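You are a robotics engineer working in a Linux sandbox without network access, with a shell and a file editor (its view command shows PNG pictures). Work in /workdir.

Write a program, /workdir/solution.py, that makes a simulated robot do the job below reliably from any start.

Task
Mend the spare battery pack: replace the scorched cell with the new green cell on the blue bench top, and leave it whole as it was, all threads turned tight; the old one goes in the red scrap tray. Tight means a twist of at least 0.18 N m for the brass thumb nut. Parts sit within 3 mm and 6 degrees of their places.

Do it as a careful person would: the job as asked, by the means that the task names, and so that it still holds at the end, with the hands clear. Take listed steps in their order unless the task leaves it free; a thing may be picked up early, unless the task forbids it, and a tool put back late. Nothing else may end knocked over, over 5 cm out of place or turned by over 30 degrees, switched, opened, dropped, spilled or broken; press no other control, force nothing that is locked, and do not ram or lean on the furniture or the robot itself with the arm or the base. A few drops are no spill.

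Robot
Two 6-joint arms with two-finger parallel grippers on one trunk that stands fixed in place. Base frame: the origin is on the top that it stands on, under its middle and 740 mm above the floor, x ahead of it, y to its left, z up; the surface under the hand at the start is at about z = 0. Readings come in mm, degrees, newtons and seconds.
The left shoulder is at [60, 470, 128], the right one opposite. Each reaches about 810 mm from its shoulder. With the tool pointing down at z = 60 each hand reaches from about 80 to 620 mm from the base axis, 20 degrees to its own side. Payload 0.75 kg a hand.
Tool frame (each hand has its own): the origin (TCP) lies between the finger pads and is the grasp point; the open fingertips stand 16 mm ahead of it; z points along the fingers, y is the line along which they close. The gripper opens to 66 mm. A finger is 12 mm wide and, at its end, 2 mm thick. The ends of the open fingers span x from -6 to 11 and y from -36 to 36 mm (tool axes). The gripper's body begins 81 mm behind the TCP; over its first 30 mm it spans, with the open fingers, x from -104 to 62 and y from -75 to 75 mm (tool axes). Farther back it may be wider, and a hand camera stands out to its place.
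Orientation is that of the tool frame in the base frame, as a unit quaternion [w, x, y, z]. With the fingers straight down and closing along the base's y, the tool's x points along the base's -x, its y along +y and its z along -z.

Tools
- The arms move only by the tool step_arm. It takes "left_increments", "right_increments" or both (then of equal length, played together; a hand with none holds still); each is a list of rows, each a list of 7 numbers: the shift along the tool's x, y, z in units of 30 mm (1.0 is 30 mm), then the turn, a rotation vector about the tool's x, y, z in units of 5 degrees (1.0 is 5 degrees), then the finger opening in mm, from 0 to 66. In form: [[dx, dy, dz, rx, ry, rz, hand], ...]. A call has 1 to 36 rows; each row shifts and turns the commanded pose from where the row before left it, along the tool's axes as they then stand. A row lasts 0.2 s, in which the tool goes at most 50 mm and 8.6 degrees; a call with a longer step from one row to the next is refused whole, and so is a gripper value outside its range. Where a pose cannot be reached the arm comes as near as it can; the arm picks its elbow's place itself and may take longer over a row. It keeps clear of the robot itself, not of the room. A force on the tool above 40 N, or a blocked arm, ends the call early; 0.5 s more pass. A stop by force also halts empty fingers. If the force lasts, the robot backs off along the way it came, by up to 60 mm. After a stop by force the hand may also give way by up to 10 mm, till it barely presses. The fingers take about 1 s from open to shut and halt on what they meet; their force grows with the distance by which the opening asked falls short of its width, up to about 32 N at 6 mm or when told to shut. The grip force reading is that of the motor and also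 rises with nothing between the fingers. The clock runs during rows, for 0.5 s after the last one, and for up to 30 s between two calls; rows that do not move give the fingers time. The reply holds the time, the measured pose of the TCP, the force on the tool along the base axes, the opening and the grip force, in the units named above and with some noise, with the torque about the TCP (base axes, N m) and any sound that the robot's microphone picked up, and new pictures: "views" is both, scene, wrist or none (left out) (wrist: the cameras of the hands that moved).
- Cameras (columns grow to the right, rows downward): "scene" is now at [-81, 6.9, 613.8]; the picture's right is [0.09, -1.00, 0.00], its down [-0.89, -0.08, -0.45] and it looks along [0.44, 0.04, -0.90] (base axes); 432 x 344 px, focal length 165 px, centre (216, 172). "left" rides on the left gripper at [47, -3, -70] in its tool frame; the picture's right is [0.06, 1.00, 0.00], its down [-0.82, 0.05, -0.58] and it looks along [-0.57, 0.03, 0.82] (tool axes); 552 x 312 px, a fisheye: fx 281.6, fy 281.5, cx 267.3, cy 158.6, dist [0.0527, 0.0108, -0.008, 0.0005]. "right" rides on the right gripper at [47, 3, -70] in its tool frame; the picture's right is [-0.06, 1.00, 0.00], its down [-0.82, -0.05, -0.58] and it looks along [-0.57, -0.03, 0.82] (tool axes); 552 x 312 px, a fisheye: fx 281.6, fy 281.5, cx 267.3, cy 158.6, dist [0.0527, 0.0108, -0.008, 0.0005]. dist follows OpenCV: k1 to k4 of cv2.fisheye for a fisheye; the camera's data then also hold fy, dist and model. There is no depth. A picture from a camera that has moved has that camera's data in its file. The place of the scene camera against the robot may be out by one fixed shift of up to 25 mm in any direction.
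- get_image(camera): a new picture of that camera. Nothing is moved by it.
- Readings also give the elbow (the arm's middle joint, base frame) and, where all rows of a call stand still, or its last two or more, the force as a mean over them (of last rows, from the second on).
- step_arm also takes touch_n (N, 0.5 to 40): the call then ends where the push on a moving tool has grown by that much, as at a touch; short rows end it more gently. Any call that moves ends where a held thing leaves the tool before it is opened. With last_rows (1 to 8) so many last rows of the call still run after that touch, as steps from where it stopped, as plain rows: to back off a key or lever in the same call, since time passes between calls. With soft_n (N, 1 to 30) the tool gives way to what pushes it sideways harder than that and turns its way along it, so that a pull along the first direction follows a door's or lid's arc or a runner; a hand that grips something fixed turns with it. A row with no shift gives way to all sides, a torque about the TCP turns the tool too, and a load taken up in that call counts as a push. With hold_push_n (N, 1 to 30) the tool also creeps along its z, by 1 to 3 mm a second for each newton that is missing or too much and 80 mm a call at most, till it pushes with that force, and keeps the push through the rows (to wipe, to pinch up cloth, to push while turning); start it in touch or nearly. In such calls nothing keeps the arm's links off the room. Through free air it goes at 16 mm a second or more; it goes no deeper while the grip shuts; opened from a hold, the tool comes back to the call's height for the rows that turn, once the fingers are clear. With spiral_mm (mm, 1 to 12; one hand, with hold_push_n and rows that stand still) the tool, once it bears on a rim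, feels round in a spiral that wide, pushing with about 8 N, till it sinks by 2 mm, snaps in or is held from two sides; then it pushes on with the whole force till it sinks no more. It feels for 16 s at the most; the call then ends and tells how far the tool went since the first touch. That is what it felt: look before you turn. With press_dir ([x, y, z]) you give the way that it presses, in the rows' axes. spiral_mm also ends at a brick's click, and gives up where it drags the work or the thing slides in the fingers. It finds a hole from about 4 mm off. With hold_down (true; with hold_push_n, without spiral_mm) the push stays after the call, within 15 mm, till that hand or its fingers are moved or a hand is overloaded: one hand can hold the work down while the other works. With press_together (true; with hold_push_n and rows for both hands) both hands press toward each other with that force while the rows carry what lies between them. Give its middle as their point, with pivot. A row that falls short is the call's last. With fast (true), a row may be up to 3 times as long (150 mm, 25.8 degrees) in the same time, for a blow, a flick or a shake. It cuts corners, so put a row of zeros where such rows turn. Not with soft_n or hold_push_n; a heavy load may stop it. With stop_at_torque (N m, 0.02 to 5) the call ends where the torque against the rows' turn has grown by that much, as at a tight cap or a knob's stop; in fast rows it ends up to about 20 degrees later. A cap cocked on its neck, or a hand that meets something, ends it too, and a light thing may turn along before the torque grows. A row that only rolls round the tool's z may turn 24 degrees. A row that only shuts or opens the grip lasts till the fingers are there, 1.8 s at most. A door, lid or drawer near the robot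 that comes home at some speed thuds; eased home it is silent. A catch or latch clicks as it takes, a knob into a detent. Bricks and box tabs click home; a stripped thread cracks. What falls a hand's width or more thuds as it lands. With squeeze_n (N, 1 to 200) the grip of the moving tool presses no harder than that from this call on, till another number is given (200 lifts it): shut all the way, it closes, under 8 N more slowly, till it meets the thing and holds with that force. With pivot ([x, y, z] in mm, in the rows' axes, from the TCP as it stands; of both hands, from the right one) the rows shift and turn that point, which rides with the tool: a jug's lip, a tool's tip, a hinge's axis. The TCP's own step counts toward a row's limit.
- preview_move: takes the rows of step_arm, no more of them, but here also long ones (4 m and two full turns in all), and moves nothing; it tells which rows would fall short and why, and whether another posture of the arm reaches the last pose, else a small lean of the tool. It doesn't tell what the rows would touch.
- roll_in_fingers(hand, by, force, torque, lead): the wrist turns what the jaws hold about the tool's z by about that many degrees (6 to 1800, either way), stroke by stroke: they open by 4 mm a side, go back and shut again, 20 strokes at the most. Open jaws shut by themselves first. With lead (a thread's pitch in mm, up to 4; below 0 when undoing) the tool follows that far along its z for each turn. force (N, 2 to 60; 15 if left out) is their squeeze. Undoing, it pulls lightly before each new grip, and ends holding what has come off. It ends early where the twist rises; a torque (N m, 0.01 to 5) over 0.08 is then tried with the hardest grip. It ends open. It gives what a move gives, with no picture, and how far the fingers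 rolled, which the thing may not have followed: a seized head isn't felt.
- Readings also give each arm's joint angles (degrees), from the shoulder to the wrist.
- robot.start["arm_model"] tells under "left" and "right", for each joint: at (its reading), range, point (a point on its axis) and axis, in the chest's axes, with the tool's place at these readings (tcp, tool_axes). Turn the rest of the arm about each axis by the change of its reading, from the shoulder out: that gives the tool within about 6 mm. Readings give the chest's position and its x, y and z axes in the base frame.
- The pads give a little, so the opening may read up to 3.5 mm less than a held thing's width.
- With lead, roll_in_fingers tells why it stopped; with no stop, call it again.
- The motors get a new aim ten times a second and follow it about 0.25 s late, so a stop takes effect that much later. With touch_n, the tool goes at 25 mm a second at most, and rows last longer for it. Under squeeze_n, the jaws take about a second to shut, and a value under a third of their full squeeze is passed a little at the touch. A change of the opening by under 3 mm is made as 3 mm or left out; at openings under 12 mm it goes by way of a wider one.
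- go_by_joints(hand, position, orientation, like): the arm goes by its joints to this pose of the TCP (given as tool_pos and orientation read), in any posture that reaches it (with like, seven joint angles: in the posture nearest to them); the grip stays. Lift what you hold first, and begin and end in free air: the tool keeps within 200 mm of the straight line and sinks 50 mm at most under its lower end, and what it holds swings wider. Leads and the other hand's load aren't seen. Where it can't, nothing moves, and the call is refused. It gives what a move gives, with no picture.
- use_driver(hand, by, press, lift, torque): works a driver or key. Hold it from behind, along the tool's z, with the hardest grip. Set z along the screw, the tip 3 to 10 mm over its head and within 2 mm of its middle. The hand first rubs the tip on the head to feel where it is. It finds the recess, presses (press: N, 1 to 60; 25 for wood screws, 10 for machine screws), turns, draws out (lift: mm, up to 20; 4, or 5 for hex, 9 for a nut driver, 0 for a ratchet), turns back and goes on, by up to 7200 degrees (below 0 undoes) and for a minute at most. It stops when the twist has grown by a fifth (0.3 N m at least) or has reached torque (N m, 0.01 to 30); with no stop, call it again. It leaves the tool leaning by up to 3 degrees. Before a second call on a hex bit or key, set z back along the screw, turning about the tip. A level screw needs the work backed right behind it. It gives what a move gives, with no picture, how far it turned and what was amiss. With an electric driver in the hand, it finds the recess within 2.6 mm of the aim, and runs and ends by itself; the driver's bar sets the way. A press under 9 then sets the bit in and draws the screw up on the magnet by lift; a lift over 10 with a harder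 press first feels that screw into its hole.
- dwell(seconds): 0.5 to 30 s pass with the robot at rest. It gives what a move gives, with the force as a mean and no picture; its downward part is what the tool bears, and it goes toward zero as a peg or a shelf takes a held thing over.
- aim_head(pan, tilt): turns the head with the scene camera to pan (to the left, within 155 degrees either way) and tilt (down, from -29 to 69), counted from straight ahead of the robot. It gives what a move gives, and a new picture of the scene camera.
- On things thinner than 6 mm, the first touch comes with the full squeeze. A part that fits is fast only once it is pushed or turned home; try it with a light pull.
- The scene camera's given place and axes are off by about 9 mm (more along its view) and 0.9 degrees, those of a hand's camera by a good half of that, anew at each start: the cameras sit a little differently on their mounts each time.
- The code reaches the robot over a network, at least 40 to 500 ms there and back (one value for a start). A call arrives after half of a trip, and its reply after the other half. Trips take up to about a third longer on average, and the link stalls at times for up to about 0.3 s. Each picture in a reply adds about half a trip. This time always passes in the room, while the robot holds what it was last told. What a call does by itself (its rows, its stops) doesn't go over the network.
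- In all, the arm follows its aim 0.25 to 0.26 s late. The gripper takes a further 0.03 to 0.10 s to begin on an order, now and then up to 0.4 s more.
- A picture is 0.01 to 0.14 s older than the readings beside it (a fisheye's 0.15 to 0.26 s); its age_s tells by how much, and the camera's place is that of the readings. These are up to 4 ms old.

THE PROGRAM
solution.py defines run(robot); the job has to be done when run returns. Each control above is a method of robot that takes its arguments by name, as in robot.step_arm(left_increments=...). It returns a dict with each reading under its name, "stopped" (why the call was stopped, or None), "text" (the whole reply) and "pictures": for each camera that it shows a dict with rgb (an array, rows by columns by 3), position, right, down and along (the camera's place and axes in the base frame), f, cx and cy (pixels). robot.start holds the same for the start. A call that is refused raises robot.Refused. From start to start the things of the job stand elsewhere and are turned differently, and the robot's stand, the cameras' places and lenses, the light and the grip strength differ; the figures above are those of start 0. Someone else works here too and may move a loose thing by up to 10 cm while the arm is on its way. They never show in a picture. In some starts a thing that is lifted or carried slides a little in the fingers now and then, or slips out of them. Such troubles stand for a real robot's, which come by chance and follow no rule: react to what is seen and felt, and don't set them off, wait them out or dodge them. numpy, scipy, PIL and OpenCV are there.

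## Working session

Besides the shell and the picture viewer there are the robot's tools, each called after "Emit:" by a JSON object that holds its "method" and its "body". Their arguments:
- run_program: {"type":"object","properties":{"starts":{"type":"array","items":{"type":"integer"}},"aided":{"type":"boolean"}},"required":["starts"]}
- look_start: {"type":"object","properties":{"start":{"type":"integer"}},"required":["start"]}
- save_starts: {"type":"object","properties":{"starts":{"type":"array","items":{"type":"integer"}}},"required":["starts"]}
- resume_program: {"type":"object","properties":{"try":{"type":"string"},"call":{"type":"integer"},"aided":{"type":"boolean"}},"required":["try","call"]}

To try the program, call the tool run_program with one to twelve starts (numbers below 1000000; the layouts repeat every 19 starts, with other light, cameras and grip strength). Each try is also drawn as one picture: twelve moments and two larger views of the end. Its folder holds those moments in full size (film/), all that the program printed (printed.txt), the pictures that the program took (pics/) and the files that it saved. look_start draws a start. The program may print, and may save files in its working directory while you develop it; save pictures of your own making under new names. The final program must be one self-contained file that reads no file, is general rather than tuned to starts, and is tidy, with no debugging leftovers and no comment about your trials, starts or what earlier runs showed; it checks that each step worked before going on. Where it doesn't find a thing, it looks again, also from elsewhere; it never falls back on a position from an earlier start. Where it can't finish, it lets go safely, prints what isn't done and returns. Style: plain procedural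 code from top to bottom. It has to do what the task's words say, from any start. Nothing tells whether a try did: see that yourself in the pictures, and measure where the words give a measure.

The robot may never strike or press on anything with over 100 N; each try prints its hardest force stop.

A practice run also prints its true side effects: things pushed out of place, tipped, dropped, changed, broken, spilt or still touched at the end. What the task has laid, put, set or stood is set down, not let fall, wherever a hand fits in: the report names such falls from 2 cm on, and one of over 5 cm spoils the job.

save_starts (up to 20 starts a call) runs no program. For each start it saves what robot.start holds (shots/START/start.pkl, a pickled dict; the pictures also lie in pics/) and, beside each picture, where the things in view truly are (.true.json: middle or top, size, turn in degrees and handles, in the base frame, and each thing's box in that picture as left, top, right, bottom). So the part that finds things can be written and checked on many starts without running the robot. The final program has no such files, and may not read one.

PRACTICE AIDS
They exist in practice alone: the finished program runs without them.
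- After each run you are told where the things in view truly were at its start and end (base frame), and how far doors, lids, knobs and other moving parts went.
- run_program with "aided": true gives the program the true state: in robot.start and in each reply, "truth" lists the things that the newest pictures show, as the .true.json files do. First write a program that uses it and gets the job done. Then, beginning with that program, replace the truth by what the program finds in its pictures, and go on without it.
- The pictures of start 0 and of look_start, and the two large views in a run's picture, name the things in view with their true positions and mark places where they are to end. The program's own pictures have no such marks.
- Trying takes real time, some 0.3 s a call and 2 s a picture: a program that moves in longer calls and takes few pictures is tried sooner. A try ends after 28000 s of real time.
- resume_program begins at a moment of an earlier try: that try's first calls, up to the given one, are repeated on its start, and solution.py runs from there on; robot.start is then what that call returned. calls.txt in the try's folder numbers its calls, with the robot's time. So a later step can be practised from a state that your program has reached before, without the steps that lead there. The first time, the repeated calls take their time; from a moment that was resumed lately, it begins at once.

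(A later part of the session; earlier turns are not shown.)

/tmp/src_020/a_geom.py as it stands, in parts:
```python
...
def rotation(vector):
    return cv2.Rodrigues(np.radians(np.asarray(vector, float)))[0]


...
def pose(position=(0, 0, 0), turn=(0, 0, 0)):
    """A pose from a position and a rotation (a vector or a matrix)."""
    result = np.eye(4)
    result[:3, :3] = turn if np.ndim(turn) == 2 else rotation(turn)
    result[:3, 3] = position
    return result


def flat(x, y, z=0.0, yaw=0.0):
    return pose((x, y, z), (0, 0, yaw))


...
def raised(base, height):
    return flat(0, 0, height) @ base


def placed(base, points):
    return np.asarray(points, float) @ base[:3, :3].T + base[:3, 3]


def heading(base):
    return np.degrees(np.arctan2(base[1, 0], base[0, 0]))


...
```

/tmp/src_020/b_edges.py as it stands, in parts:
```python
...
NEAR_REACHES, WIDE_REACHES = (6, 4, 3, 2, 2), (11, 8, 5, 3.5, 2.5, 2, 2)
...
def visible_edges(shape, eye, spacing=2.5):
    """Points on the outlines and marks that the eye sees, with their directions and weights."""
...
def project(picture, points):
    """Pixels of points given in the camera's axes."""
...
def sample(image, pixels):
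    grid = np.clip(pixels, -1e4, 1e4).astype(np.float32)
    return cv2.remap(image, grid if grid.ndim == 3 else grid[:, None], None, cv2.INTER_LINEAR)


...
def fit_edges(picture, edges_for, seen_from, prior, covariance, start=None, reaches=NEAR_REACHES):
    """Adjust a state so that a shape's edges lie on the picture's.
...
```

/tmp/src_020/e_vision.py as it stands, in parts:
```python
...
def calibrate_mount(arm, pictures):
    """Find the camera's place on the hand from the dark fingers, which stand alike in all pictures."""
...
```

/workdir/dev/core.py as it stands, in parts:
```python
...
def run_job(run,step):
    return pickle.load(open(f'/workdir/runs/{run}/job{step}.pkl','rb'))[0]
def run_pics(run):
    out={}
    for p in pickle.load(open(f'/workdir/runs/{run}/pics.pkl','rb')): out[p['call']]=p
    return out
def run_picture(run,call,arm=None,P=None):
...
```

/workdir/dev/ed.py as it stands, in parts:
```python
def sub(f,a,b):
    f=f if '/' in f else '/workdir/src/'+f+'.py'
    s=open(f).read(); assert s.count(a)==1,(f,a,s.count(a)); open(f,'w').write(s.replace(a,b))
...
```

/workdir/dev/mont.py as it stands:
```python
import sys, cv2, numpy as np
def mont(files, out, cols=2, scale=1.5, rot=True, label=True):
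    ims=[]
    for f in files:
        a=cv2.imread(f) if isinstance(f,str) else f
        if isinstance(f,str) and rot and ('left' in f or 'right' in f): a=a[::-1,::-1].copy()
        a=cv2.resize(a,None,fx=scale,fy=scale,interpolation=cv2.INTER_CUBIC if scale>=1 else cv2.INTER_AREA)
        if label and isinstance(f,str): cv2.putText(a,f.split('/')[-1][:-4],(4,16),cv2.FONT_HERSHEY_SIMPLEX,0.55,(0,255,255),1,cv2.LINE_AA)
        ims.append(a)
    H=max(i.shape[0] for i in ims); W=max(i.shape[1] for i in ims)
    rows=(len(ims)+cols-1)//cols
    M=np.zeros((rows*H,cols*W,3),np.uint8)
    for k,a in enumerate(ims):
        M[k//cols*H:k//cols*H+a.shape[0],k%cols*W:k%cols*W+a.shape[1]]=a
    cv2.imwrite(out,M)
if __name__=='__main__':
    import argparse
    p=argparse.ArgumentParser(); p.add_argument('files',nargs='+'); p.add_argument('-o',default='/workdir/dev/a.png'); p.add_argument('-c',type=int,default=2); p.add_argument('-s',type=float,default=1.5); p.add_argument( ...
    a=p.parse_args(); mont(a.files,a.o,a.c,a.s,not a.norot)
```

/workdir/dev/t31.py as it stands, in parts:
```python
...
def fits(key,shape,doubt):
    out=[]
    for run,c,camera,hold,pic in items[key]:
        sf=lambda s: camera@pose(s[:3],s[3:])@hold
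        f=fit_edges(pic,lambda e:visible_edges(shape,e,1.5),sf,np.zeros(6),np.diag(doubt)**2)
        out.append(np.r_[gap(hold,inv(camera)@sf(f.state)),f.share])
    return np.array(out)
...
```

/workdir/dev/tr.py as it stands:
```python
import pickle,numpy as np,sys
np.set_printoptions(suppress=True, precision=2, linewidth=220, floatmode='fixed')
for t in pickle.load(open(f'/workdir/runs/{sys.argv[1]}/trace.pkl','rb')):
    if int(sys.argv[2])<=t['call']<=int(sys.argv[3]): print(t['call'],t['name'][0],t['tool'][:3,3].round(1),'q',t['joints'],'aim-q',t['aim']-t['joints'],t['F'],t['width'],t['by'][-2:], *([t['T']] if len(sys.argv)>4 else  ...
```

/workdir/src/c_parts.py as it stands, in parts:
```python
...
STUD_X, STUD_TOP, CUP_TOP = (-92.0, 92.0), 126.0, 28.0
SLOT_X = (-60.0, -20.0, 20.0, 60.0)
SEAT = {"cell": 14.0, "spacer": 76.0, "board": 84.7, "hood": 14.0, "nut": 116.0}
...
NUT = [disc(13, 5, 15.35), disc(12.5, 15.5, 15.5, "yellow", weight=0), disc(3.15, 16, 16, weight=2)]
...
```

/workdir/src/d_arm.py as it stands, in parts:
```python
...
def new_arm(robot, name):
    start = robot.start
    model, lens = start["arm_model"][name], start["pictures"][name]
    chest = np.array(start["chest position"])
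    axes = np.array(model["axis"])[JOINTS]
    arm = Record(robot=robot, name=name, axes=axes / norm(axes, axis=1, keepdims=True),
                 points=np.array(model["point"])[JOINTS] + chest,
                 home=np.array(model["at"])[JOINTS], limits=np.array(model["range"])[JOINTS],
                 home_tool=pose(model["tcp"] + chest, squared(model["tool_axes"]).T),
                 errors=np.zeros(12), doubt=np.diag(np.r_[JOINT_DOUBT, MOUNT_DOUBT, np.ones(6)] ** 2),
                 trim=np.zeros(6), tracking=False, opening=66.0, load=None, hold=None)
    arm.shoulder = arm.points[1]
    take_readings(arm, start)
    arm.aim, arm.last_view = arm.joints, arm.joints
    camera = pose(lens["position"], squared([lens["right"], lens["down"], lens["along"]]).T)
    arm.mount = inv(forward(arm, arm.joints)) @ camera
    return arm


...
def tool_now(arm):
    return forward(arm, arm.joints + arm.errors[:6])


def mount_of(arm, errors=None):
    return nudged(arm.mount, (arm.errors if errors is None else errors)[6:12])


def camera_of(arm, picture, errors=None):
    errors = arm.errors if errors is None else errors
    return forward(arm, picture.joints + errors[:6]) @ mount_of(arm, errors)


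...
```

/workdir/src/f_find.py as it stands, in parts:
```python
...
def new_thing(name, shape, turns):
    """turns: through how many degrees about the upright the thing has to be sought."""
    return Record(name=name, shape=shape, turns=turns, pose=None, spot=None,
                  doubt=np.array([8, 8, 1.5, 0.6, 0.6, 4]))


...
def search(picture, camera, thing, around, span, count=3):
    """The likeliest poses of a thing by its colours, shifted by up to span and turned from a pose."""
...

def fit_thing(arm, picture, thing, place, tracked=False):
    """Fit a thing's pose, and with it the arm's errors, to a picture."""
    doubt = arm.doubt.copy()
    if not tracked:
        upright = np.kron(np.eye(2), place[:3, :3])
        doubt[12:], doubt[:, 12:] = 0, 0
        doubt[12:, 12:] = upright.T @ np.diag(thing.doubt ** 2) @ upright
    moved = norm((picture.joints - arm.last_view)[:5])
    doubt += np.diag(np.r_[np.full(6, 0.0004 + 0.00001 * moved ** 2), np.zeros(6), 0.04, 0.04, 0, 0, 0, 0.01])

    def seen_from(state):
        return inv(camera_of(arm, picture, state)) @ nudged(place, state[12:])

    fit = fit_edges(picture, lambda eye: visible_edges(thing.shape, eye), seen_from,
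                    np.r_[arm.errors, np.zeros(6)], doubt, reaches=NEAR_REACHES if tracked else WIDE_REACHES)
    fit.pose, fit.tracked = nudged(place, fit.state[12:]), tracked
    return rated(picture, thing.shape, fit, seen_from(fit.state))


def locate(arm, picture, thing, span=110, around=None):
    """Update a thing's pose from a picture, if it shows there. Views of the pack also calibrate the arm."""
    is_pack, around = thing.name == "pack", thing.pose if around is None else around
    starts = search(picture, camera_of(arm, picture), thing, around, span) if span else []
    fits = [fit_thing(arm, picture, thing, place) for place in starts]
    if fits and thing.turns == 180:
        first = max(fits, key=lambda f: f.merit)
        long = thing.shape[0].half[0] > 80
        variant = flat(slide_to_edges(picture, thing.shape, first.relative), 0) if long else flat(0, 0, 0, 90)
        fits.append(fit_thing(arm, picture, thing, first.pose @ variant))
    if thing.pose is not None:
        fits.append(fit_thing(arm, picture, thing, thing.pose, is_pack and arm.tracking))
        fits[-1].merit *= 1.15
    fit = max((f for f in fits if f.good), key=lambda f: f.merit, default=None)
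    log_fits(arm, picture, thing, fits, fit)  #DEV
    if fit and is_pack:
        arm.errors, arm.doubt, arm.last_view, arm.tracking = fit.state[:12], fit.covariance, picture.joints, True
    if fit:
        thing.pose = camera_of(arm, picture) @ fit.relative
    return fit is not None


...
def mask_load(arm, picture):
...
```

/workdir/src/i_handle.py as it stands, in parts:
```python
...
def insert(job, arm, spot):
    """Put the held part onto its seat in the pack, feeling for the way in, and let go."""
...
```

```bash
cd /workdir; cat > dev/t41.py <<'EOF'
import sys,re; exec(open('/workdir/dev/core.py').read())
def ray(run,P,job,c,step):
    arm,pic=run_picture(run,c,getattr(job,P[c]['name']),P)
    f=[f for f in P[c].get('fits',[]) if f[0]=='pack' and f[2] is not None]
    if not f: return None
    job.pack.pose=camera_of(arm,pic)@f[-1][2]
    sx=STUD_X[(step-1)%2 if step<3 else step-12]
    nut=new_thing('nut',NUT,0); nut.pose=job.pack.pose@flat(sx,0,119)
    if not locate(arm,pic,nut,15): return None
    eye,top=(placed(inv(job.pack.pose),p) for p in (camera_of(arm,pic)[:3,3],placed(nut.pose,(0,0,16))))
    s=(eye-top)[:2]/(eye-top)[2]; a=top[:2]-s*(top[2]-16)
    w=placed(job.pack.pose,(sx,0,0))
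    tz=[t['centre'] for t in P[c]['truth'] if 'nut' in t['name']]; tz=min(tz,key=lambda t:norm(np.array(t[:2])-w[:2]))[2]-8
    return s,a,top[2]-16,-(a-(sx,0))@s/(s@s),tz
for d in sorted(glob.glob('/workdir/runs/021_start*')):
    run=d.split('/')[-1]; P=run_pics(run); step=0
    for l in open(d+'/log.txt'):
        if l.startswith('=='): step=int(l.split()[1])
        m=re.search(r'\[(\d+)\] nut height (\S+)',l)
        if not m: continue
        c=int(m[1]); job=run_job(run,step); nxt=sorted(k for k in P if k>c)[:2]
        if len(nxt)<2: continue
        r1,r2=ray(run,P,job,c,step),ray(run,P,job,nxt[1],step)
        if r1 is None or r2 is None: print(run,c,'none',r1,r2); continue
        ds=r1[0]-r2[0]; z=-(r1[1]-r2[1])@ds/(ds@ds)
        print(run[9:],c,P[c]['name'][0],'old',m[2],'true',r1[4],r2[4],'size %.1f %.1f axis %.1f %.1f two %.1f base %.2f'%(r1[2],r2[2],r1[3],r2[3],z,norm(ds)))
EOF
python3 dev/t41.py
```

```text
0 72 r old 122.0 true 122.0 122.0 size 118.4 117.9 axis 123.1 122.6 two 122.9 base 0.83
0 128 l old 122.0 true 122.0 122.0 size 121.1 120.0 axis 122.4 121.9 two 122.0 base 0.85
0 468 r old 121.0 true 116.0 116.0 size 118.5 117.3 axis 114.0 119.7 two 116.5 base 0.65
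0 480 r old 120.0 true 116.0 116.0 size 117.3 118.3 axis 119.5 119.6 two 119.7 base 0.46
0 493 r old 119.0 true 116.0 116.0 size 118.0 118.5 axis 118.9 119.0 two 118.7 base 0.11
021_start0 506 none (array([ 0.24, -0.25]), array([-120.58,   30.01]), np.float64(118.16924931131524), np.float64(119.69591499398288), 116.0) None
12 126 l old 122.0 true 122.0 122.0 size 122.9 123.5 axis 122.2 122.3 two 123.8 base 0.04
12 182 l old 122.0 true 122.0 122.0 size 121.0 120.5 axis 122.1 122.0 two 122.0 base 1.03
13 73 l old 122.0 true 122.0 122.0 size 120.9 121.2 axis 121.9 122.2 two 122.1 base 0.88
13 128 l old 122.0 true 122.0 122.0 size 120.4 121.7 axis 122.2 122.0 two 122.2 base 0.91
14 73 l old 122.0 true 122.0 122.0 size 121.2 120.6 axis 121.9 122.1 two 121.9 base 0.92
14 129 l old 122.0 true 122.0 122.0 size 120.2 121.4 axis 122.1 122.1 two 122.0 base 0.95
15 72 r old 122.0 true 122.0 122.0 size 118.6 120.0 axis 122.8 122.4 two 122.6 base 0.83
15 129 l old 122.0 true 122.0 122.0 size 120.4 120.7 axis 122.3 122.0 two 122.1 base 1.01
16 73 l old 122.0 true 122.0 122.0 size 121.0 119.8 axis 122.0 122.1 two 122.0 base 0.95
16 128 l old 122.0 true 122.0 122.0 size 120.7 122.0 axis 122.1 122.0 two 122.0 base 0.96
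17 72 l old 122.0 true 122.0 122.0 size 121.0 120.6 axis 121.9 122.1 two 122.0 base 0.98
17 130 r old 122.0 true 122.0 122.0 size 121.4 121.8 axis 122.0 122.0 two 122.1 base 0.96
17 474 l old 117.0 true 116.0 116.0 size 116.6 117.7 axis 112.9 118.0 two 115.9 base 0.99
17 574 r old 120.0 true 116.0 116.0 size 116.1 118.0 axis 114.5 114.3 two 117.2 base 0.14
17 587 r old 116.0 true 116.0 116.0 size 118.1 117.2 axis 116.1 115.6 two 116.0 base 0.75
18 93 l old 122.0 true 122.0 122.0 size 121.5 120.5 axis 122.1 122.3 two 121.4 base 0.21
18 148 l old 122.0 true 122.0 122.0 size 120.4 120.3 axis 121.8 122.1 two 121.9 base 0.95
2 73 l old 122.0 true 122.0 122.0 size 122.4 120.2 axis 121.9 122.2 two 122.0 base 0.90
2 129 l old 121.0 true 122.0 122.0 size 120.1 120.6 axis 121.2 121.3 two 121.2 base 0.92
3 73 l old 122.0 true 122.0 122.0 size 118.9 120.0 axis 122.6 122.2 two 122.2 base 0.91
3 128 l old 121.0 true 122.0 122.0 size 120.8 120.6 axis 121.1 121.0 two 121.0 base 0.92
3 481 l old 117.0 true 116.0 116.0 size 116.6 118.3 axis 117.1 116.5 two 117.0 base 0.75
3 557 l old 117.0 true 116.0 116.0 size 117.9 117.6 axis 116.6 115.5 two 116.1 base 0.71
4 73 l old 122.0 true 122.0 122.0 size 121.5 119.6 axis 122.0 122.3 two 122.0 base 0.83
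4 128 l old 116.0 true 122.0 122.0 size 121.5 122.2 axis 123.1 123.2 two 122.8 base 0.03
4 161 l old 122.0 true 122.0 122.0 size 121.7 120.4 axis 122.2 122.2 two 122.2 base 0.85
9 72 l old 122.0 true 122.0 122.0 size 120.7 120.4 axis 121.9 122.2 two 122.0 base 0.90
9 145 l old 122.0 true 122.0 122.0 size 121.5 121.9 axis 122.1 121.9 two 122.4 base 0.20
```

```bash
cd /workdir; cat > dev/t42.py <<'EOF'
import pickle,glob,numpy as np
for d in sorted(glob.glob('/workdir/runs/021_start*')):
    T=pickle.load(open(d+'/trace.pkl','rb')); out={}
    for a,b in zip(T,T[1:]):
        if 'turn_nut' in b['by'][-2:] and abs(b['joints'][5]-a['joints'][5])>100 and a['name']==b['name'] and not b['stopped']:
            k=(b['name'][0],'open' if b['width']>33 else 'shut','+' if b['joints'][5]>a['joints'][5] else '-', 'un' if b['call']<300 else 'on')
            out.setdefault(k,[]).append(np.dot(b['T'],b['tool'][:3,2]))
    print(d.split('start')[-1],' '.join('%s %.3f(%.3f)'%(''.join(k),np.mean(v),np.std(v)) for k,v in sorted(out.items())))
EOF
python3 dev/t42.py; python3 - <<'EOF'
import sys; exec(open('/workdir/dev/core.py').read())
j=run_job('021_start3',12)
for a in (j.left,j.right): print(a.axes, a.home_tool[:3,2], a.home)
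EOF
python3 dev/tr.py 021_start17 596 607 T | cut -c1-220
```

```text
0 lopen-un 0.012(0.022) lshut+un 0.024(0.027) ropen+un 0.005(0.020) ropen-on -0.004(0.024) rshut+on -0.034(0.008) rshut-un 0.031(0.022)
12 lopen-un 0.017(0.034) lshut+un 0.014(0.020)
13 lopen-un 0.003(0.028) lshut+un 0.029(0.031)
14 lopen-un -0.001(0.021) lshut+un 0.027(0.025)
15 lopen-un -0.007(0.024) lshut+un 0.032(0.024) ropen+un 0.001(0.020) rshut-un 0.014(0.019)
16 lopen-un -0.004(0.024) lshut+un 0.037(0.021)
17 lopen+on 0.013(0.009) lopen-un 0.010(0.020) lshut+un 0.015(0.036) lshut-on -0.039(0.007) ropen+un 0.013(0.018) ropen-on -0.003(0.017) rshut+on -0.030(0.019) rshut-un 0.024(0.018)
18 lopen-un -0.001(0.021) lshut+un 0.025(0.019)
2 lopen-un 0.010(0.017) lshut+un 0.022(0.029)
3 lopen+on 0.001(0.022) lopen-un 0.009(0.017) lshut+un 0.031(0.027) lshut-on -0.027(0.029)
4 lopen-un 0.005(0.023) lshut+un 0.027(0.022)
9 lopen-un 0.002(0.028) lshut+un 0.023(0.021)
[[ 0.    0.   -1.  ]
 [ 0.24  0.97  0.  ]
 [ 0.24  0.97  0.  ]
 [-0.95  0.23 -0.22]
 [ 0.24  0.97  0.  ]
 [ 0.01 -0.01  1.  ]] [-0.01  0.01 -1.  ] [ 13.81  -2.88  80.21  -0.12 103.5   13.68]
[[ 0.    0.    1.  ]
 [-0.    1.    0.  ]
 [-0.    1.    0.  ]
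 [ 0.95  0.    0.31]
 [-0.    1.   -0.  ]
 [-0.01 -0.   -1.  ]] [-0.01 -0.   -1.  ] [  0.12 -19.09  90.92  -0.07 108.9   -0.03]
596 r [181.30 -96.10 134.50] q [ 72.51   8.98  97.15  -2.90  74.06 -43.68] aim-q [ 0.10 -0.39 -0.07  0.13 -0.10  0.11] [0.4, -0.9, 3.0] 24.8 ['set_opening', 'play'] [0.01, 0.19, 0.01]
597 r [181.20 -96.10 134.50] q [ 72.48   8.96  97.17  -2.82  74.01 -41.51] aim-q [ 0.14 -0.37 -0.10  0.05 -0.05 -2.06] [-0.2, -0.7, 3.0] 24.8 ['tighten', 'play'] [-0.06, 0.01, 0.11]
598 r [181.30 -96.10 134.60] q [ 72.52   9.00  97.11  -2.92  74.10 -38.30] aim-q [ 0.09 -0.41 -0.04  0.14 -0.13 -8.26] [2.0, -0.2, -0.1] 24.5 ['tighten', 'play'] [0.15, 0.07, 0.14]
599 r [181.30 -96.10 134.60] q [ 72.51   9.00  97.11  -2.88  74.10 -35.70] aim-q [  0.11  -0.41  -0.04   0.11  -0.14 -13.87] [0.9, 2.0, 2.0] 24.5 ['tighten', 'play'] [0.0, -0.04, 0.1]
600 r [181.40 -96.30 134.40] q [ 72.49   8.98  97.17  -2.89  74.07 -32.29] aim-q [  0.13  -0.39  -0.09   0.12  -0.11 -20.28] [1.7, 0.2, 1.8] 24.1 ['tighten', 'play'] [0.11, -0.08, 0.07]
601 r [181.30 -96.40 134.50] q [ 72.49   9.03  97.10  -2.89  74.20 -29.81] aim-q [  0.13  -0.43  -0.03   0.12  -0.23 -25.76] [0.3, -2.1, 0.2] 24.1 ['tighten', 'play'] [0.17, -0.15, 0.17]
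602 r [181.30 -96.40 134.50] q [ 72.49   9.02  97.10  -2.89  74.19 -26.80] aim-q [  0.13  -0.43  -0.03   0.12  -0.23 -31.76] [0.1, -2.2, 2.0] 24.1 ['tighten', 'play'] [0.15, -0.19, 0.19]
603 r [181.40 -96.20 134.40] q [ 72.49   8.93  97.25  -2.87  73.95 -23.87] aim-q [  0.13  -0.34  -0.17   0.10   0.02 -37.70] [1.6, 2.3, 7.5] 24.1 ['tighten', 'play'] [-0.16, 0.1, 0.19]
604 r [181.40 -96.20 134.30] q [ 72.50   8.91  97.28  -2.89  73.89 -21.39] aim-q [  0.12  -0.32  -0.21   0.12   0.08 -43.18] [1.2, 0.6, 3.4] 24.1 ['tighten', 'play'] [-0.03, 0.03, 0.22]
605 r [181.30 -96.20 134.40] q [ 72.47   8.90  97.29  -2.83  73.87 -18.71] aim-q [  0.15  -0.31  -0.22   0.06   0.10 -48.86] [1.3, -1.6, 2.3] 24.1 ['tighten', 'play'] [0.03, -0.05, 0.26]
606 r [181.40 -96.20 134.40] q [ 72.46   8.90  97.29  -2.83  73.89 -16.11] aim-q [  0.16  -0.31  -0.22   0.06   0.08 -54.45] [1.4, 1.4, 4.4] 24.1 ['tighten', 'play'] [-0.09, 0.0, 0.35]
607 r [181.30 -96.30 134.30] q [ 72.46   8.91  97.30  -2.82  73.90 -13.70] aim-q [  0.16  -0.31  -0.23   0.05   0.06 -59.86] [-0.9, -1.2, -0.3] 38.1 ['set_opening', 'play'] [0.1, 0.06, 0.01]
```

```bash
cd /workdir; python3 - <<'EOF'
import glob,re
for d in sorted(glob.glob('/workdir/runs/0[12][0189]_start*'),key=lambda d:(int(d.split('start')[-1]),d)):
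    try: L=open(d+'/log.txt').read().split('\n')
    except: continue
    out=[]; step=0
    for l in L:
        if l.startswith('=='): step=int(l.split()[1])
        m=re.search(r'\[(\d+)\] \w hold (.*?) w \S+ \[(.*?)\]',l)
        if m:
            v=[float(x) for x in m[3].split()]
            if (v[0]**2+v[2]**2)**.5>1.9: out.append(f'{step}:{m[1]} {m[2]} ({v[0]:.1f},{v[2]:.1f})')
        if 'DROP' in l or 'left the tool' in l: out.append(f'{step}:DROP')
    if step>0: print(d.split('/')[-1],step,'; '.join(out))
EOF
```

```text
020_start0 6 1:91 nut (-2.0,1.8); 2:158 nut (-2.9,3.0); 4:216 board (-0.1,4.0); 6:270 old cell (-4.1,-0.6)
021_start0 12 2:143 nut (0.1,3.5); 7:254 old cell (-0.1,-1.9); 8:282 new cell (1.6,-1.1); 11:394 hood (-1.5,9.2)
020_start1 6 1:92 nut (-2.3,1.9); 2:158 nut (-2.7,1.4); 5:243 spacer (0.1,7.0)
020_start2 6 1:91 nut (-2.5,2.6); 2:157 nut (-3.7,3.5)
021_start2 11 
020_start3 2 1:90 nut (-2.7,3.3)
021_start3 13 7:254 old cell (0.2,-2.3)
021_start4 11 2:DROP; 2:DROP; 11:439 hood (0.7,6.3)
020_start5 6 1:113 nut (-3.2,1.9); 1:119 nut (-0.4,3.5); 2:177 nut (-4.4,3.8); 3:209 hood (0.6,3.7); 6:298 old cell (-2.2,0.2); 6:329 old cell (-0.3,-3.2)
020_start6 6 1:90 nut (-1.7,1.4); 2:154 nut (-3.3,2.9)
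020_start7 6 1:94 nut (-3.2,3.0); 2:162 nut (-3.0,1.8); 6:272 old cell (-7.4,-0.1); 6:279 old cell (6.1,1.5); 6:299 old cell (-3.6,-2.4); 6:306 old cell (2.4,1.6)
020_start8 6 1:90 nut (-3.4,3.5); 2:164 nut (-2.2,2.9); 5:251 spacer (0.2,2.5)
020_start9 6 1:90 nut (-2.9,2.9); 2:181 nut (-2.8,2.2); 6:294 old cell (-6.6,-0.8); 6:301 old cell (5.4,1.4)
021_start9 11 8:317 new cell (-2.4,-0.1)
020_start10 6 1:92 nut (-3.2,2.9); 2:156 nut (-2.7,2.0); 3:188 hood (0.1,3.8); 5:241 spacer (0.1,2.0); 6:264 old cell (-7.2,-0.6); 6:301 old cell (0.0,3.0)
020_start11 6 1:117 nut (-3.5,3.0); 1:123 nut (0.7,2.5); 2:193 nut (-3.6,2.9); 5:278 spacer (0.1,5.9); 6:337 old cell (0.7,-2.7)
020_start12 6 1:186 nut (-4.8,3.9); 2:252 nut (-3.6,3.9); 6:370 old cell (-6.3,-0.0); 6:372 old cell (-2.2,-1.9)
021_start12 7 7:308 old cell (2.7,-2.8)
021_start13 11 8:308 new cell (-2.4,-0.0); 10:374 board (0.2,5.6)
021_start14 11 9:347 spacer (0.0,3.3); 11:406 hood (-0.0,3.2)
021_start15 11 
021_start16 11 8:280 new cell (-0.9,2.7); 8:297 new cell (1.6,-3.2); 11:405 hood (0.5,6.7)
021_start17 13 
021_start18 4 3:DROP; 3:DROP
```

```bash
cd /workdir; cat > dev/t43.py <<'EOF'
import sys,re; exec(open('/workdir/dev/core.py').read())
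def shown(arm,pic,thing,view):
    relative = inv(view @ mount_of(arm)) @ thing.pose
    points, _, w = visible_edges(thing.shape, inv(relative)[:3, 3], 6)
    return sample(pic.clear, project(pic, placed(relative, points))).mean()
for s in (0,2,3,4,9,13,16):
  run=f'021_start{s}'; P=run_pics(run)
  for step,name in ((8,'new cell'),(9,'spacer'),(10,'board'),(11,'hood'),(12,'nut')):
    try: job,c0,_=pickle.load(open(f'/workdir/runs/{run}/job{step}.pkl','rb'))
    except: continue
    c=min(k for k in P if k>c0 and P[k]['load']==name and any(f[0]=='pack' for f in P[k].get('fits',[])))
    arm,pic=run_picture(run,c,getattr(job,P[c]['name']),P)
    arm.load={'new cell':job.new,'nut':job.nuts[0],**job.parts}[name]; mask_load(arm,pic)
    spot=flat(0,0,SEAT[name]) if name in job.parts else flat(SLOT_X[job.slot],0,14) if step==8 else flat(-92,0,122)
    out=['now %.2f'%shown(arm,pic,job.pack,tool_now(arm))]
    if name in job.parts:
        goal=raised(job.pack.pose@spot@inv(arm.hold),STUD_TOP+26-spot[2,3])
        for roll,sh in ((65,(15,0)),(65,(15,80)),(65,(15,-80)),(65,(45,80)),(65,(45,-80)),(90,(45,80)),(90,(45,-80)),(40,(45,90)),(40,(45,-90)),(0,(45,120))):
            v=pose(goal[:3,3],rotation((0,0,roll))@goal[:3,:3])@pose((*sh,0))
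            out.append('%d%s %.2f'%(roll,sh,shown(arm,pic,job.pack,v)))
    print(s,name,' '.join(out).replace(', ',','))
EOF
python3 dev/t43.py
```

```text
0 new cell now 0.08
0 spacer now 0.31 65(15,0) 0.31 65(15,80) 0.33 65(15,-80) 0.39 65(45,80) 0.22 65(45,-80) 0.41 90(45,80) 0.34 90(45,-80) 0.27 40(45,90) 0.22 40(45,-90) 0.40 0(45,120) 0.33
0 board now 0.41 65(15,0) 0.41 65(15,80) 0.47 65(15,-80) 0.49 65(45,80) 0.31 65(45,-80) 0.50 90(45,80) 0.45 90(45,-80) 0.39 40(45,90) 0.33 40(45,-90) 0.49 0(45,120) 0.33
0 hood now 0.08 65(15,0) 0.06 65(15,80) 0.36 65(15,-80) 0.15 65(45,80) 0.34 65(45,-80) 0.22 90(45,80) 0.36 90(45,-80) 0.26 40(45,90) 0.21 40(45,-90) 0.12 0(45,120) 0.22
0 nut now 0.56
2 new cell now 0.13
2 spacer now 0.36 65(15,0) 0.35 65(15,80) 0.37 65(15,-80) 0.46 65(45,80) 0.23 65(45,-80) 0.47 90(45,80) 0.35 90(45,-80) 0.38 40(45,90) 0.22 40(45,-90) 0.47 0(45,120) 0.40
2 board now 0.45 65(15,0) 0.45 65(15,80) 0.51 65(15,-80) 0.55 65(45,80) 0.33 65(45,-80) 0.55 90(45,80) 0.48 90(45,-80) 0.51 40(45,90) 0.33 40(45,-90) 0.50 0(45,120) 0.38
2 hood now 0.00 65(15,0) 0.00 65(15,80) 0.30 65(15,-80) 0.20 65(45,80) 0.33 65(45,-80) 0.32 90(45,80) 0.30 90(45,-80) 0.37 40(45,90) 0.17 40(45,-90) 0.20 0(45,120) 0.15
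3 new cell now 0.11
3 spacer now 0.31 65(15,0) 0.31 65(15,80) 0.41 65(15,-80) 0.36 65(45,80) 0.27 65(45,-80) 0.41 90(45,80) 0.40 90(45,-80) 0.30 40(45,90) 0.28 40(45,-90) 0.38 0(45,120) 0.35
3 board now 0.47 65(15,0) 0.47 65(15,80) 0.56 65(15,-80) 0.49 65(45,80) 0.40 65(45,-80) 0.51 90(45,80) 0.56 90(45,-80) 0.44 40(45,90) 0.39 40(45,-90) 0.48 0(45,120) 0.40
3 hood now 0.12 65(15,0) 0.10 65(15,80) 0.38 65(15,-80) 0.14 65(45,80) 0.42 65(45,-80) 0.18 90(45,80) 0.38 90(45,-80) 0.22 40(45,90) 0.28 40(45,-90) 0.11 0(45,120) 0.28
3 nut now 0.41
4 new cell now 0.09
4 spacer now 0.32 65(15,0) 0.32 65(15,80) 0.32 65(15,-80) 0.39 65(45,80) 0.22 65(45,-80) 0.43 90(45,80) 0.34 90(45,-80) 0.30 40(45,90) 0.21 40(45,-90) 0.42 0(45,120) 0.33
4 board now 0.41 65(15,0) 0.41 65(15,80) 0.45 65(15,-80) 0.49 65(45,80) 0.31 65(45,-80) 0.51 90(45,80) 0.45 90(45,-80) 0.41 40(45,90) 0.32 40(45,-90) 0.50 0(45,120) 0.33
4 hood now 0.00 65(15,0) 0.00 65(15,80) 0.32 65(15,-80) 0.16 65(45,80) 0.30 65(45,-80) 0.23 90(45,80) 0.33 90(45,-80) 0.29 40(45,90) 0.17 40(45,-90) 0.13 0(45,120) 0.18
9 new cell now 0.09
9 spacer now 0.31 65(15,0) 0.32 65(15,80) 0.38 65(15,-80) 0.39 65(45,80) 0.25 65(45,-80) 0.42 90(45,80) 0.37 90(45,-80) 0.32 40(45,90) 0.24 40(45,-90) 0.40 0(45,120) 0.37
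9 board now 0.45 65(15,0) 0.44 65(15,80) 0.56 65(15,-80) 0.48 65(45,80) 0.38 65(45,-80) 0.51 90(45,80) 0.55 90(45,-80) 0.47 40(45,90) 0.35 40(45,-90) 0.49 0(45,120) 0.39
9 hood now 0.00 65(15,0) 0.00 65(15,80) 0.30 65(15,-80) 0.16 65(45,80) 0.35 65(45,-80) 0.21 90(45,80) 0.30 90(45,-80) 0.25 40(45,90) 0.18 40(45,-90) 0.13 0(45,120) 0.15
13 new cell now 0.10
13 spacer now 0.31 65(15,0) 0.30 65(15,80) 0.37 65(15,-80) 0.38 65(45,80) 0.24 65(45,-80) 0.42 90(45,80) 0.37 90(45,-80) 0.31 40(45,90) 0.23 40(45,-90) 0.39 0(45,120) 0.36
13 board now 0.45 65(15,0) 0.43 65(15,80) 0.56 65(15,-80) 0.48 65(45,80) 0.36 65(45,-80) 0.51 90(45,80) 0.55 90(45,-80) 0.47 40(45,90) 0.35 40(45,-90) 0.49 0(45,120) 0.37
13 hood now 0.00 65(15,0) 0.00 65(15,80) 0.30 65(15,-80) 0.15 65(45,80) 0.35 65(45,-80) 0.19 90(45,80) 0.30 90(45,-80) 0.23 40(45,90) 0.17 40(45,-90) 0.12 0(45,120) 0.15
16 new cell now 0.10
16 spacer now 0.33 65(15,0) 0.34 65(15,80) 0.40 65(15,-80) 0.40 65(45,80) 0.25 65(45,-80) 0.45 90(45,80) 0.38 90(45,-80) 0.38 40(45,90) 0.23 40(45,-90) 0.45 0(45,120) 0.37
16 board now 0.47 65(15,0) 0.46 65(15,80) 0.58 65(15,-80) 0.52 65(45,80) 0.42 65(45,-80) 0.53 90(45,80) 0.54 90(45,-80) 0.52 40(45,90) 0.35 40(45,-90) 0.50 0(45,120) 0.40
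16 hood now 0.00 65(15,0) 0.00 65(15,80) 0.28 65(15,-80) 0.16 65(45,80) 0.31 65(45,-80) 0.21 90(45,80) 0.28 90(45,-80) 0.25 40(45,90) 0.15 40(45,-90) 0.13 0(45,120) 0.13
```

```bash
cd /workdir; cp -r src /tmp/src_021; python3 - <<'EOF'
import sys; sys.path.insert(0,'/workdir/dev'); from ed import *
print(open('/workdir/dev/ed.py').read())
sub('f_find','def fit_thing(arm, picture, thing, place, tracked=False):','def fit_thing(arm, picture, thing, place, tracked=False, scatter=None):')
EOF
grep -n "scatter" src/f_find.py
```

```text
def sub(f,a,b):
    f=f if '/' in f else '/workdir/src/'+f+'.py'
    s=open(f).read(); assert s.count(a)==1,(f,a,s.count(a)); open(f,'w').write(s.replace(a,b))
def func(f,name,new):
    import re
    f=f if '/' in f else '/workdir/src/'+f+'.py'
    s=open(f).read(); m=re.search(r'^def '+name+r'\(.*?(?=^\S|\Z)',s.replace('\ndef '+name+'(','\ndef '+name+'('),re.S|re.M)
    i=m.start(); j=re.compile(r'^\S',re.M).search(s,s.index('\n',i)+1); j=j.start() if j else len(s)
    new=new.strip('\n'); open(f,'w').write((s[:i]+(new+'\n\n\n' if new else '')+s[j:]).rstrip('\n')+'\n')

91:def fit_thing(arm, picture, thing, place, tracked=False, scatter=None):
```

```bash
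cd /workdir; python3 - <<'EOF'
import sys; sys.path.insert(0,'/workdir/dev'); from ed import *
sub('f_find','''    fit = fit_edges(picture, lambda eye: visible_edges(thing.shape, eye), seen_from,
                    np.r_[arm.errors, np.zeros(6)], doubt, reaches=NEAR_REACHES if tracked else WIDE_REACHES)''',
'''    prior = np.r_[arm.errors, np.zeros(6)]
    start = prior if scatter is None else scatter.multivariate_normal(prior, 1.5 * doubt)
    fit = fit_edges(picture, lambda eye: visible_edges(thing.shape, eye), seen_from, prior, doubt, start,
                    NEAR_REACHES if tracked else WIDE_REACHES)''')
sub('f_find','''        fits[-1].merit *= 1.15
    fit = max((f for f in fits if f.good), key=lambda f: f.merit, default=None)
    log_fits''','''        fits[-1].merit *= 1.15
    if is_pack and thing.pose is not None and arm.sightings < 3 and all(f.share < 0.75 for f in fits):
        scatter = np.random.default_rng(0)
        fits += [fit_thing(arm, picture, thing, thing.pose, scatter=scatter) for _ in range(40)]
    fit = max((f for f in fits if f.good), key=lambda f: f.merit, default=None)
    log_fits''')
sub('f_find','''picture.joints, True
''','''picture.joints, True
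        arm.sightings += 1
''')
sub('d_arm','trim=np.zeros(6), tracking=False, opening=66.0, load=None, hold=None)','trim=np.zeros(6), sightings=0, tracking=False, opening=66.0, load=None, hold=None, lost=None)')
EOF
cat > dev/t44.py <<'EOF'
import sys,re; exec(open('/workdir/dev/core.py').read())
def log_fits(arm, picture, thing, fits, fit):
    t=' '.join('%.2f/%.2f/%d%s' % (f.share, f.colour, f.support, 't' if getattr(f, 'tracked', 0) else '') for f in sorted(fits, key=lambda f: -f.merit)[:4])
    print(picture.info['call'],len(fits),t,*(() if fit is None else (fit.pose[:3,3],round(heading(fit.pose),1),fit.state[:6])))
run=sys.argv[1]; P=run_pics(run); job=run_job(run,0); j1=run_job(run,1)
calls=[c for c in P if c<=38 and P[c]['name']=='right']
arm=job.right; arm.sightings=0
pics=[run_picture(run,c,arm,P)[1] for c in calls]; arm.errors[:]=0
calibrate_mount(arm,pics[:3])
f=[f for f in P[19]['fits'] if f[2] is not None][-1]; la,lp=run_picture(run,19,j1.left,P); la.errors=P[42]['errors']; job.pack.pose=camera_of(la,lp)@f[2]; print(job.pack.pose[:3,3])
for p in pics[3:]+pics[3:]:
    t=time.time(); locate(arm,p,job.pack)
print(time.time()-t)
EOF
python3 dev/t44.py 021_start12
```

```text
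[ 48.87 201.01   0.39]
28 45 0.89/0.29/462 0.53/0.11/158 0.51/0.11/147 0.30/-0.18/93 [ 45.39 204.05   0.38] 67.5 [-0.3  -0.53 -0.39  4.54 -0.41  0.91]
30 5 0.86/0.33/369 0.85/0.33/362 0.36/0.14/115t 0.49/0.29/94 [ 37.82 197.91   0.35] 69.0 [-0.99 -0.46 -0.47  5.01  0.3  -0.54]
32 5 0.87/0.43/384t 0.89/0.42/401 0.89/0.42/401 0.88/0.42/398 [ 40.1  200.45   0.38] 69.1 [-1.03 -0.18 -0.29  5.01  0.08 -1.03]
34 4 0.61/-0.03/234t 0.58/-0.04/215 0.44/0.15/123 0.28/0.08/48
36 5 0.68/0.05/312t 0.69/0.05/319 0.69/0.05/318 0.43/0.43/94 [ 40.43 201.45   0.35] 68.9 [-0.81 -0.39  0.02  4.88 -0.23 -1.11]
38 5 0.82/-0.05/411t 0.83/-0.05/412 0.42/0.16/103 0.38/0.27/79 [ 40.45 201.63   0.34] 68.9 [-0.92 -0.38  0.01  4.95 -0.35 -1.09]
28 5 0.88/0.29/463t 0.88/0.29/465 0.88/0.29/463 0.88/0.29/462 [ 40.49 201.39   0.34] 68.9 [-0.93 -0.49  0.09  4.99 -0.4  -0.96]
30 5 0.84/0.33/358t 0.85/0.33/366 0.85/0.33/365 0.53/0.34/114 [ 40.49 201.28   0.34] 68.9 [-0.94 -0.48  0.12  5.01 -0.47 -0.95]
32 5 0.87/0.43/394t 0.88/0.43/401 0.88/0.43/401 0.87/0.43/398 [ 40.59 201.37   0.34] 68.9 [-0.9  -0.43  0.13  4.97 -0.47 -0.92]
34 4 0.62/-0.03/237t 0.63/-0.03/246 0.41/0.14/110 0.27/0.01/42
36 5 0.69/0.05/320t 0.69/0.05/321 0.69/0.05/321 0.43/0.43/94 [ 40.6  201.48   0.33] 68.9 [-0.84 -0.54  0.23  4.85 -0.45 -1.04]
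38 5 0.82/-0.05/412t 0.49/0.10/137 0.50/0.08/138 0.41/0.15/101 [ 40.58 201.45   0.33] 68.9 [-0.89 -0.51  0.17  4.93 -0.53 -1.03]
2.387153148651123
```

```bash
cd /workdir; python3 - <<'EOF'
import sys; sys.path.insert(0,'/workdir/dev'); from ed import *
sub('f_find','tracked=False, scatter=None):','tracked=False, wrist=(0, 0)):')
sub('f_find','''    start = prior if scatter is None else scatter.multivariate_normal(prior, 1.5 * doubt)
''','''    start = prior + np.r_[0, 0, 0, wrist, np.zeros(13)]
''')
sub('f_find','''        scatter = np.random.default_rng(0)
        fits += [fit_thing(arm, picture, thing, thing.pose, scatter=scatter) for _ in range(40)]
''','''        fits += [fit_thing(arm, picture, thing, thing.pose, wrist=wrist)
                 for wrist in np.mgrid[-7.5:7.6:1.5, -7.5:7.6:1.5].reshape(2, -1).T]
''')
EOF
python3 dev/t44.py 021_start12 | head -4; python3 - <<'EOF'
import sys; exec(open('/workdir/dev/core.py').read())
E=[]
for d in sorted(glob.glob('/workdir/runs/021_start*')+glob.glob('/workdir/runs/020_start*')):
    run=d.split('/')[-1]
    try: j=run_job(run,1)
    except Exception as e: continue
    E+= [j.left.errors,j.right.errors]
E=np.array(E); print(len(E),np.sqrt((E**2).mean(0)),abs(E).max(0))
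EOF
```

```text
[ 48.87 201.01   0.39]
28 126 0.88/0.29/462 0.88/0.29/461 0.40/0.26/129 0.51/0.13/146 [ 45.37 204.12   0.38] 67.5 [-0.3  -0.52 -0.38  4.55 -0.42  0.89]
30 5 0.86/0.33/370 0.85/0.33/363 0.36/0.14/115t 0.49/0.29/94 [ 37.86 197.97   0.35] 69.0 [-1.   -0.46 -0.46  5.03  0.29 -0.55]
32 5 0.87/0.43/384t 0.89/0.42/403 0.88/0.42/399 0.88/0.42/397 [ 40.11 200.46   0.37] 69.1 [-1.02 -0.18 -0.29  5.01  0.08 -1.03]
48 [0.8  0.3  0.27 1.91 1.34 2.33 3.91 3.05 5.5  0.31 0.27 0.31] [ 1.84  0.91  0.53  4.12  2.86  5.55 10.84  6.81 17.32  0.74  0.81  0.87]
```

```bash
cd /workdir; python3 - <<'EOF'
import sys; exec(open('/workdir/dev/core.py').read())
j=run_job('021_start3',12); print(j.left.limits.T, j.right.limits.T)
for s in range(19):
    T=json.load(open(sorted(glob.glob(f'/workdir/shots/{s}/pics/*scene*.true.json'))[0]))
    T=T if isinstance(T,list) else T.get('things',T)
    print(s,' | '.join(f"{t['name']} {t['centre']} {t.get('yaw')} {t['size'] if s==0 else ''}".replace('.0','') for t in T if not any(k in t['name'] for k in ('hood','nut')) and t['name']!='scrap'))
EOF
```

```text
[[-175. -104.    2. -175. -105. -175.]
 [ 175.   70.  178.  175.  126.  175.]] [[-175. -104.    2. -175. -105. -175.]
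 [ 175.   70.  178.  175.  126.  175.]]Traceback (most recent call last):
  File "<stdin>", line 6, in <module>
  File "<stdin>", line 6, in <genexpr>
KeyError: 'size'
```

```bash
cd /workdir; python3 - <<'EOF'
import sys; exec(open('/workdir/dev/core.py').read())
for s in range(19):
    T=json.load(open(sorted(glob.glob(f'/workdir/shots/{s}/pics/*scene*.true.json'))[0]))
    T=T if isinstance(T,list) else T.get('things',T)
    print(s,' | '.join(f"{t['name'][-9:]} {t.get('centre')} {t.get('yaw')} {t.get('size') if s==0 else ''}".replace('.0','') for t in T if not any(k in t['name'] for k in ('hood','nut')) and t['name']!='scrap'))
EOF
```

```text
0 pack base [175, 52, 63] -95 [240, 92, 126] | reen cell [302, -79, 22] -90 [32, 32, 70] | y leaflet [499, 217, 133] -82 [420, 193, 265] | crap tray [340, -205, 16] -90 [110, 130, 32] | ange knob [474, 529, 50] None None
1 pack base [254, 160, 63] -130  | reen cell [302, -79, 22] -90  | ange knob [474, 529, 50] None  | crap tray [340, -205, 16] -90  | y goggles [610, -370, 37] -115 
2 pack base [140, 156, 63] -15  | reen cell [302, -79, 22] -90  | ange knob [474, 529, 50] None  | y leaflet [578, 187, 133] -91  | y goggles [610, -370, 37] -115 
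3 pack base [155, 118, 63] -86  | reen cell [202, -79, 22] -90  | y leaflet [394, 236, 133] -104  | ange knob [374, 529, 50] None  | nch meter [495, 600, 45] -85  | y goggles [510, -370, 37] -115  | crap tray [240, -205, 16] -90 
4 pack base [207, 92, 63] -51  | reen cell [252, -179, 22] -90  | y leaflet [546, 68, 133] -85  | ange knob [424, 429, 50] None  | crap tray [290, -305, 16] -90 
5 pack base [178, 106, 63] -117  | reen cell [152, -129, 22] -90  | ange knob [324, 479, 50] None  | nch meter [445, 550, 45] -85  | y goggles [460, -420, 37] -115  | crap tray [144, -219, 16] 89 
6 pack base [226, 257, 63] -112  | reen cell [202, -79, 22] -90  | ange knob [374, 529, 50] None  | y leaflet [454, 165, 133] -96  | nch meter [495, 600, 45] -85  | y goggles [510, -370, 37] -115  | crap tray [240, -205, 16] -90 
7 pack base [211, 180, 63] -132  | reen cell [152, -129, 22] -90  | ange knob [324, 479, 50] None  | y goggles [460, -420, 37] -115  | nch meter [445, 550, 45] -85  | crap tray [190, -255, 16] -90 
8 pack base [156, 162, 63] -53  | reen cell [202, -79, 22] -90  | ange knob [374, 529, 50] None  | nch meter [495, 600, 45] -85  | y goggles [510, -370, 37] -115  | y leaflet [482, 114, 133] -94  | crap tray [240, -205, 16] -90 
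9 pack base [111, 149, 63] -84  | reen cell [102, -79, 22] -90  | y leaflet [402, 197, 133] -87  | ange knob [274, 529, 50] None  | nch meter [395, 600, 45] -85  | y goggles [410, -370, 37] -115  | crap tray [140, -205, 16] -90 
10 pack base [168, 178, 63] -122  | reen cell [152, -129, 22] -90  | ange knob [324, 479, 50] None  | nch meter [445, 550, 45] -85  | y goggles [460, -420, 37] -115  | crap tray [190, -255, 16] -90 
11 pack base [297, 115, 63] -146  | reen cell [302, -79, 22] -90  | crap tray [340, -205, 16] -90  | y leaflet [595, 13, 133] -88  | ange knob [474, 529, 50] None 
12 pack base [48, 194, 63] -112  | reen cell [102, -79, 22] -90  | y goggles [410, -370, 37] -115  | ange knob [274, 529, 50] None  | nch meter [395, 600, 45] -85  | y leaflet [390, 28, 133] -96  | crap tray [140, -205, 16] -90 
13 pack base [267, 160, 63] -64  | reen cell [252, -79, 22] -90  | ange knob [424, 529, 50] None  | y leaflet [526, 123, 133] -85  | y goggles [560, -370, 37] -115  | crap tray [290, -205, 16] -90  | nch meter [545, 600, 45] -85 
14 pack base [269, 181, 63] -25  | reen cell [302, -79, 22] -90  | crap tray [340, -205, 16] -90  | y goggles [610, -370, 37] -115  | y leaflet [592, 74, 133] -81  | nch meter [595, 600, 45] -85 
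15 pack base [163, 1, 63] -96  | reen cell [302, -179, 22] -90  | crap tray [323, -84, 16] -91  | y leaflet [543, -86, 133] -88  | ange knob [474, 429, 50] None 
16 pack base [202, 102, 63] -80  | reen cell [152, -129, 22] -90  | y leaflet [411, 108, 133] -86  | crap tray [190, -255, 16] -90  | ange knob [324, 479, 50] None  | y goggles [460, -420, 37] -115 
17 pack base [182, -8, 63] -88  | reen cell [152, -179, 22] -90  | y leaflet [406, 85, 133] -95  | crap tray [190, -305, 16] -90  | y goggles [460, -470, 37] -115  | ange knob [324, 429, 50] None 
18 pack base [160, 133, 63] -120  | reen cell [252, -129, 22] -90  | ange knob [424, 479, 50] None  | y goggles [560, -420, 37] -115  | crap tray [290, -255, 16] -90  | nch meter [545, 550, 45] -85 
```

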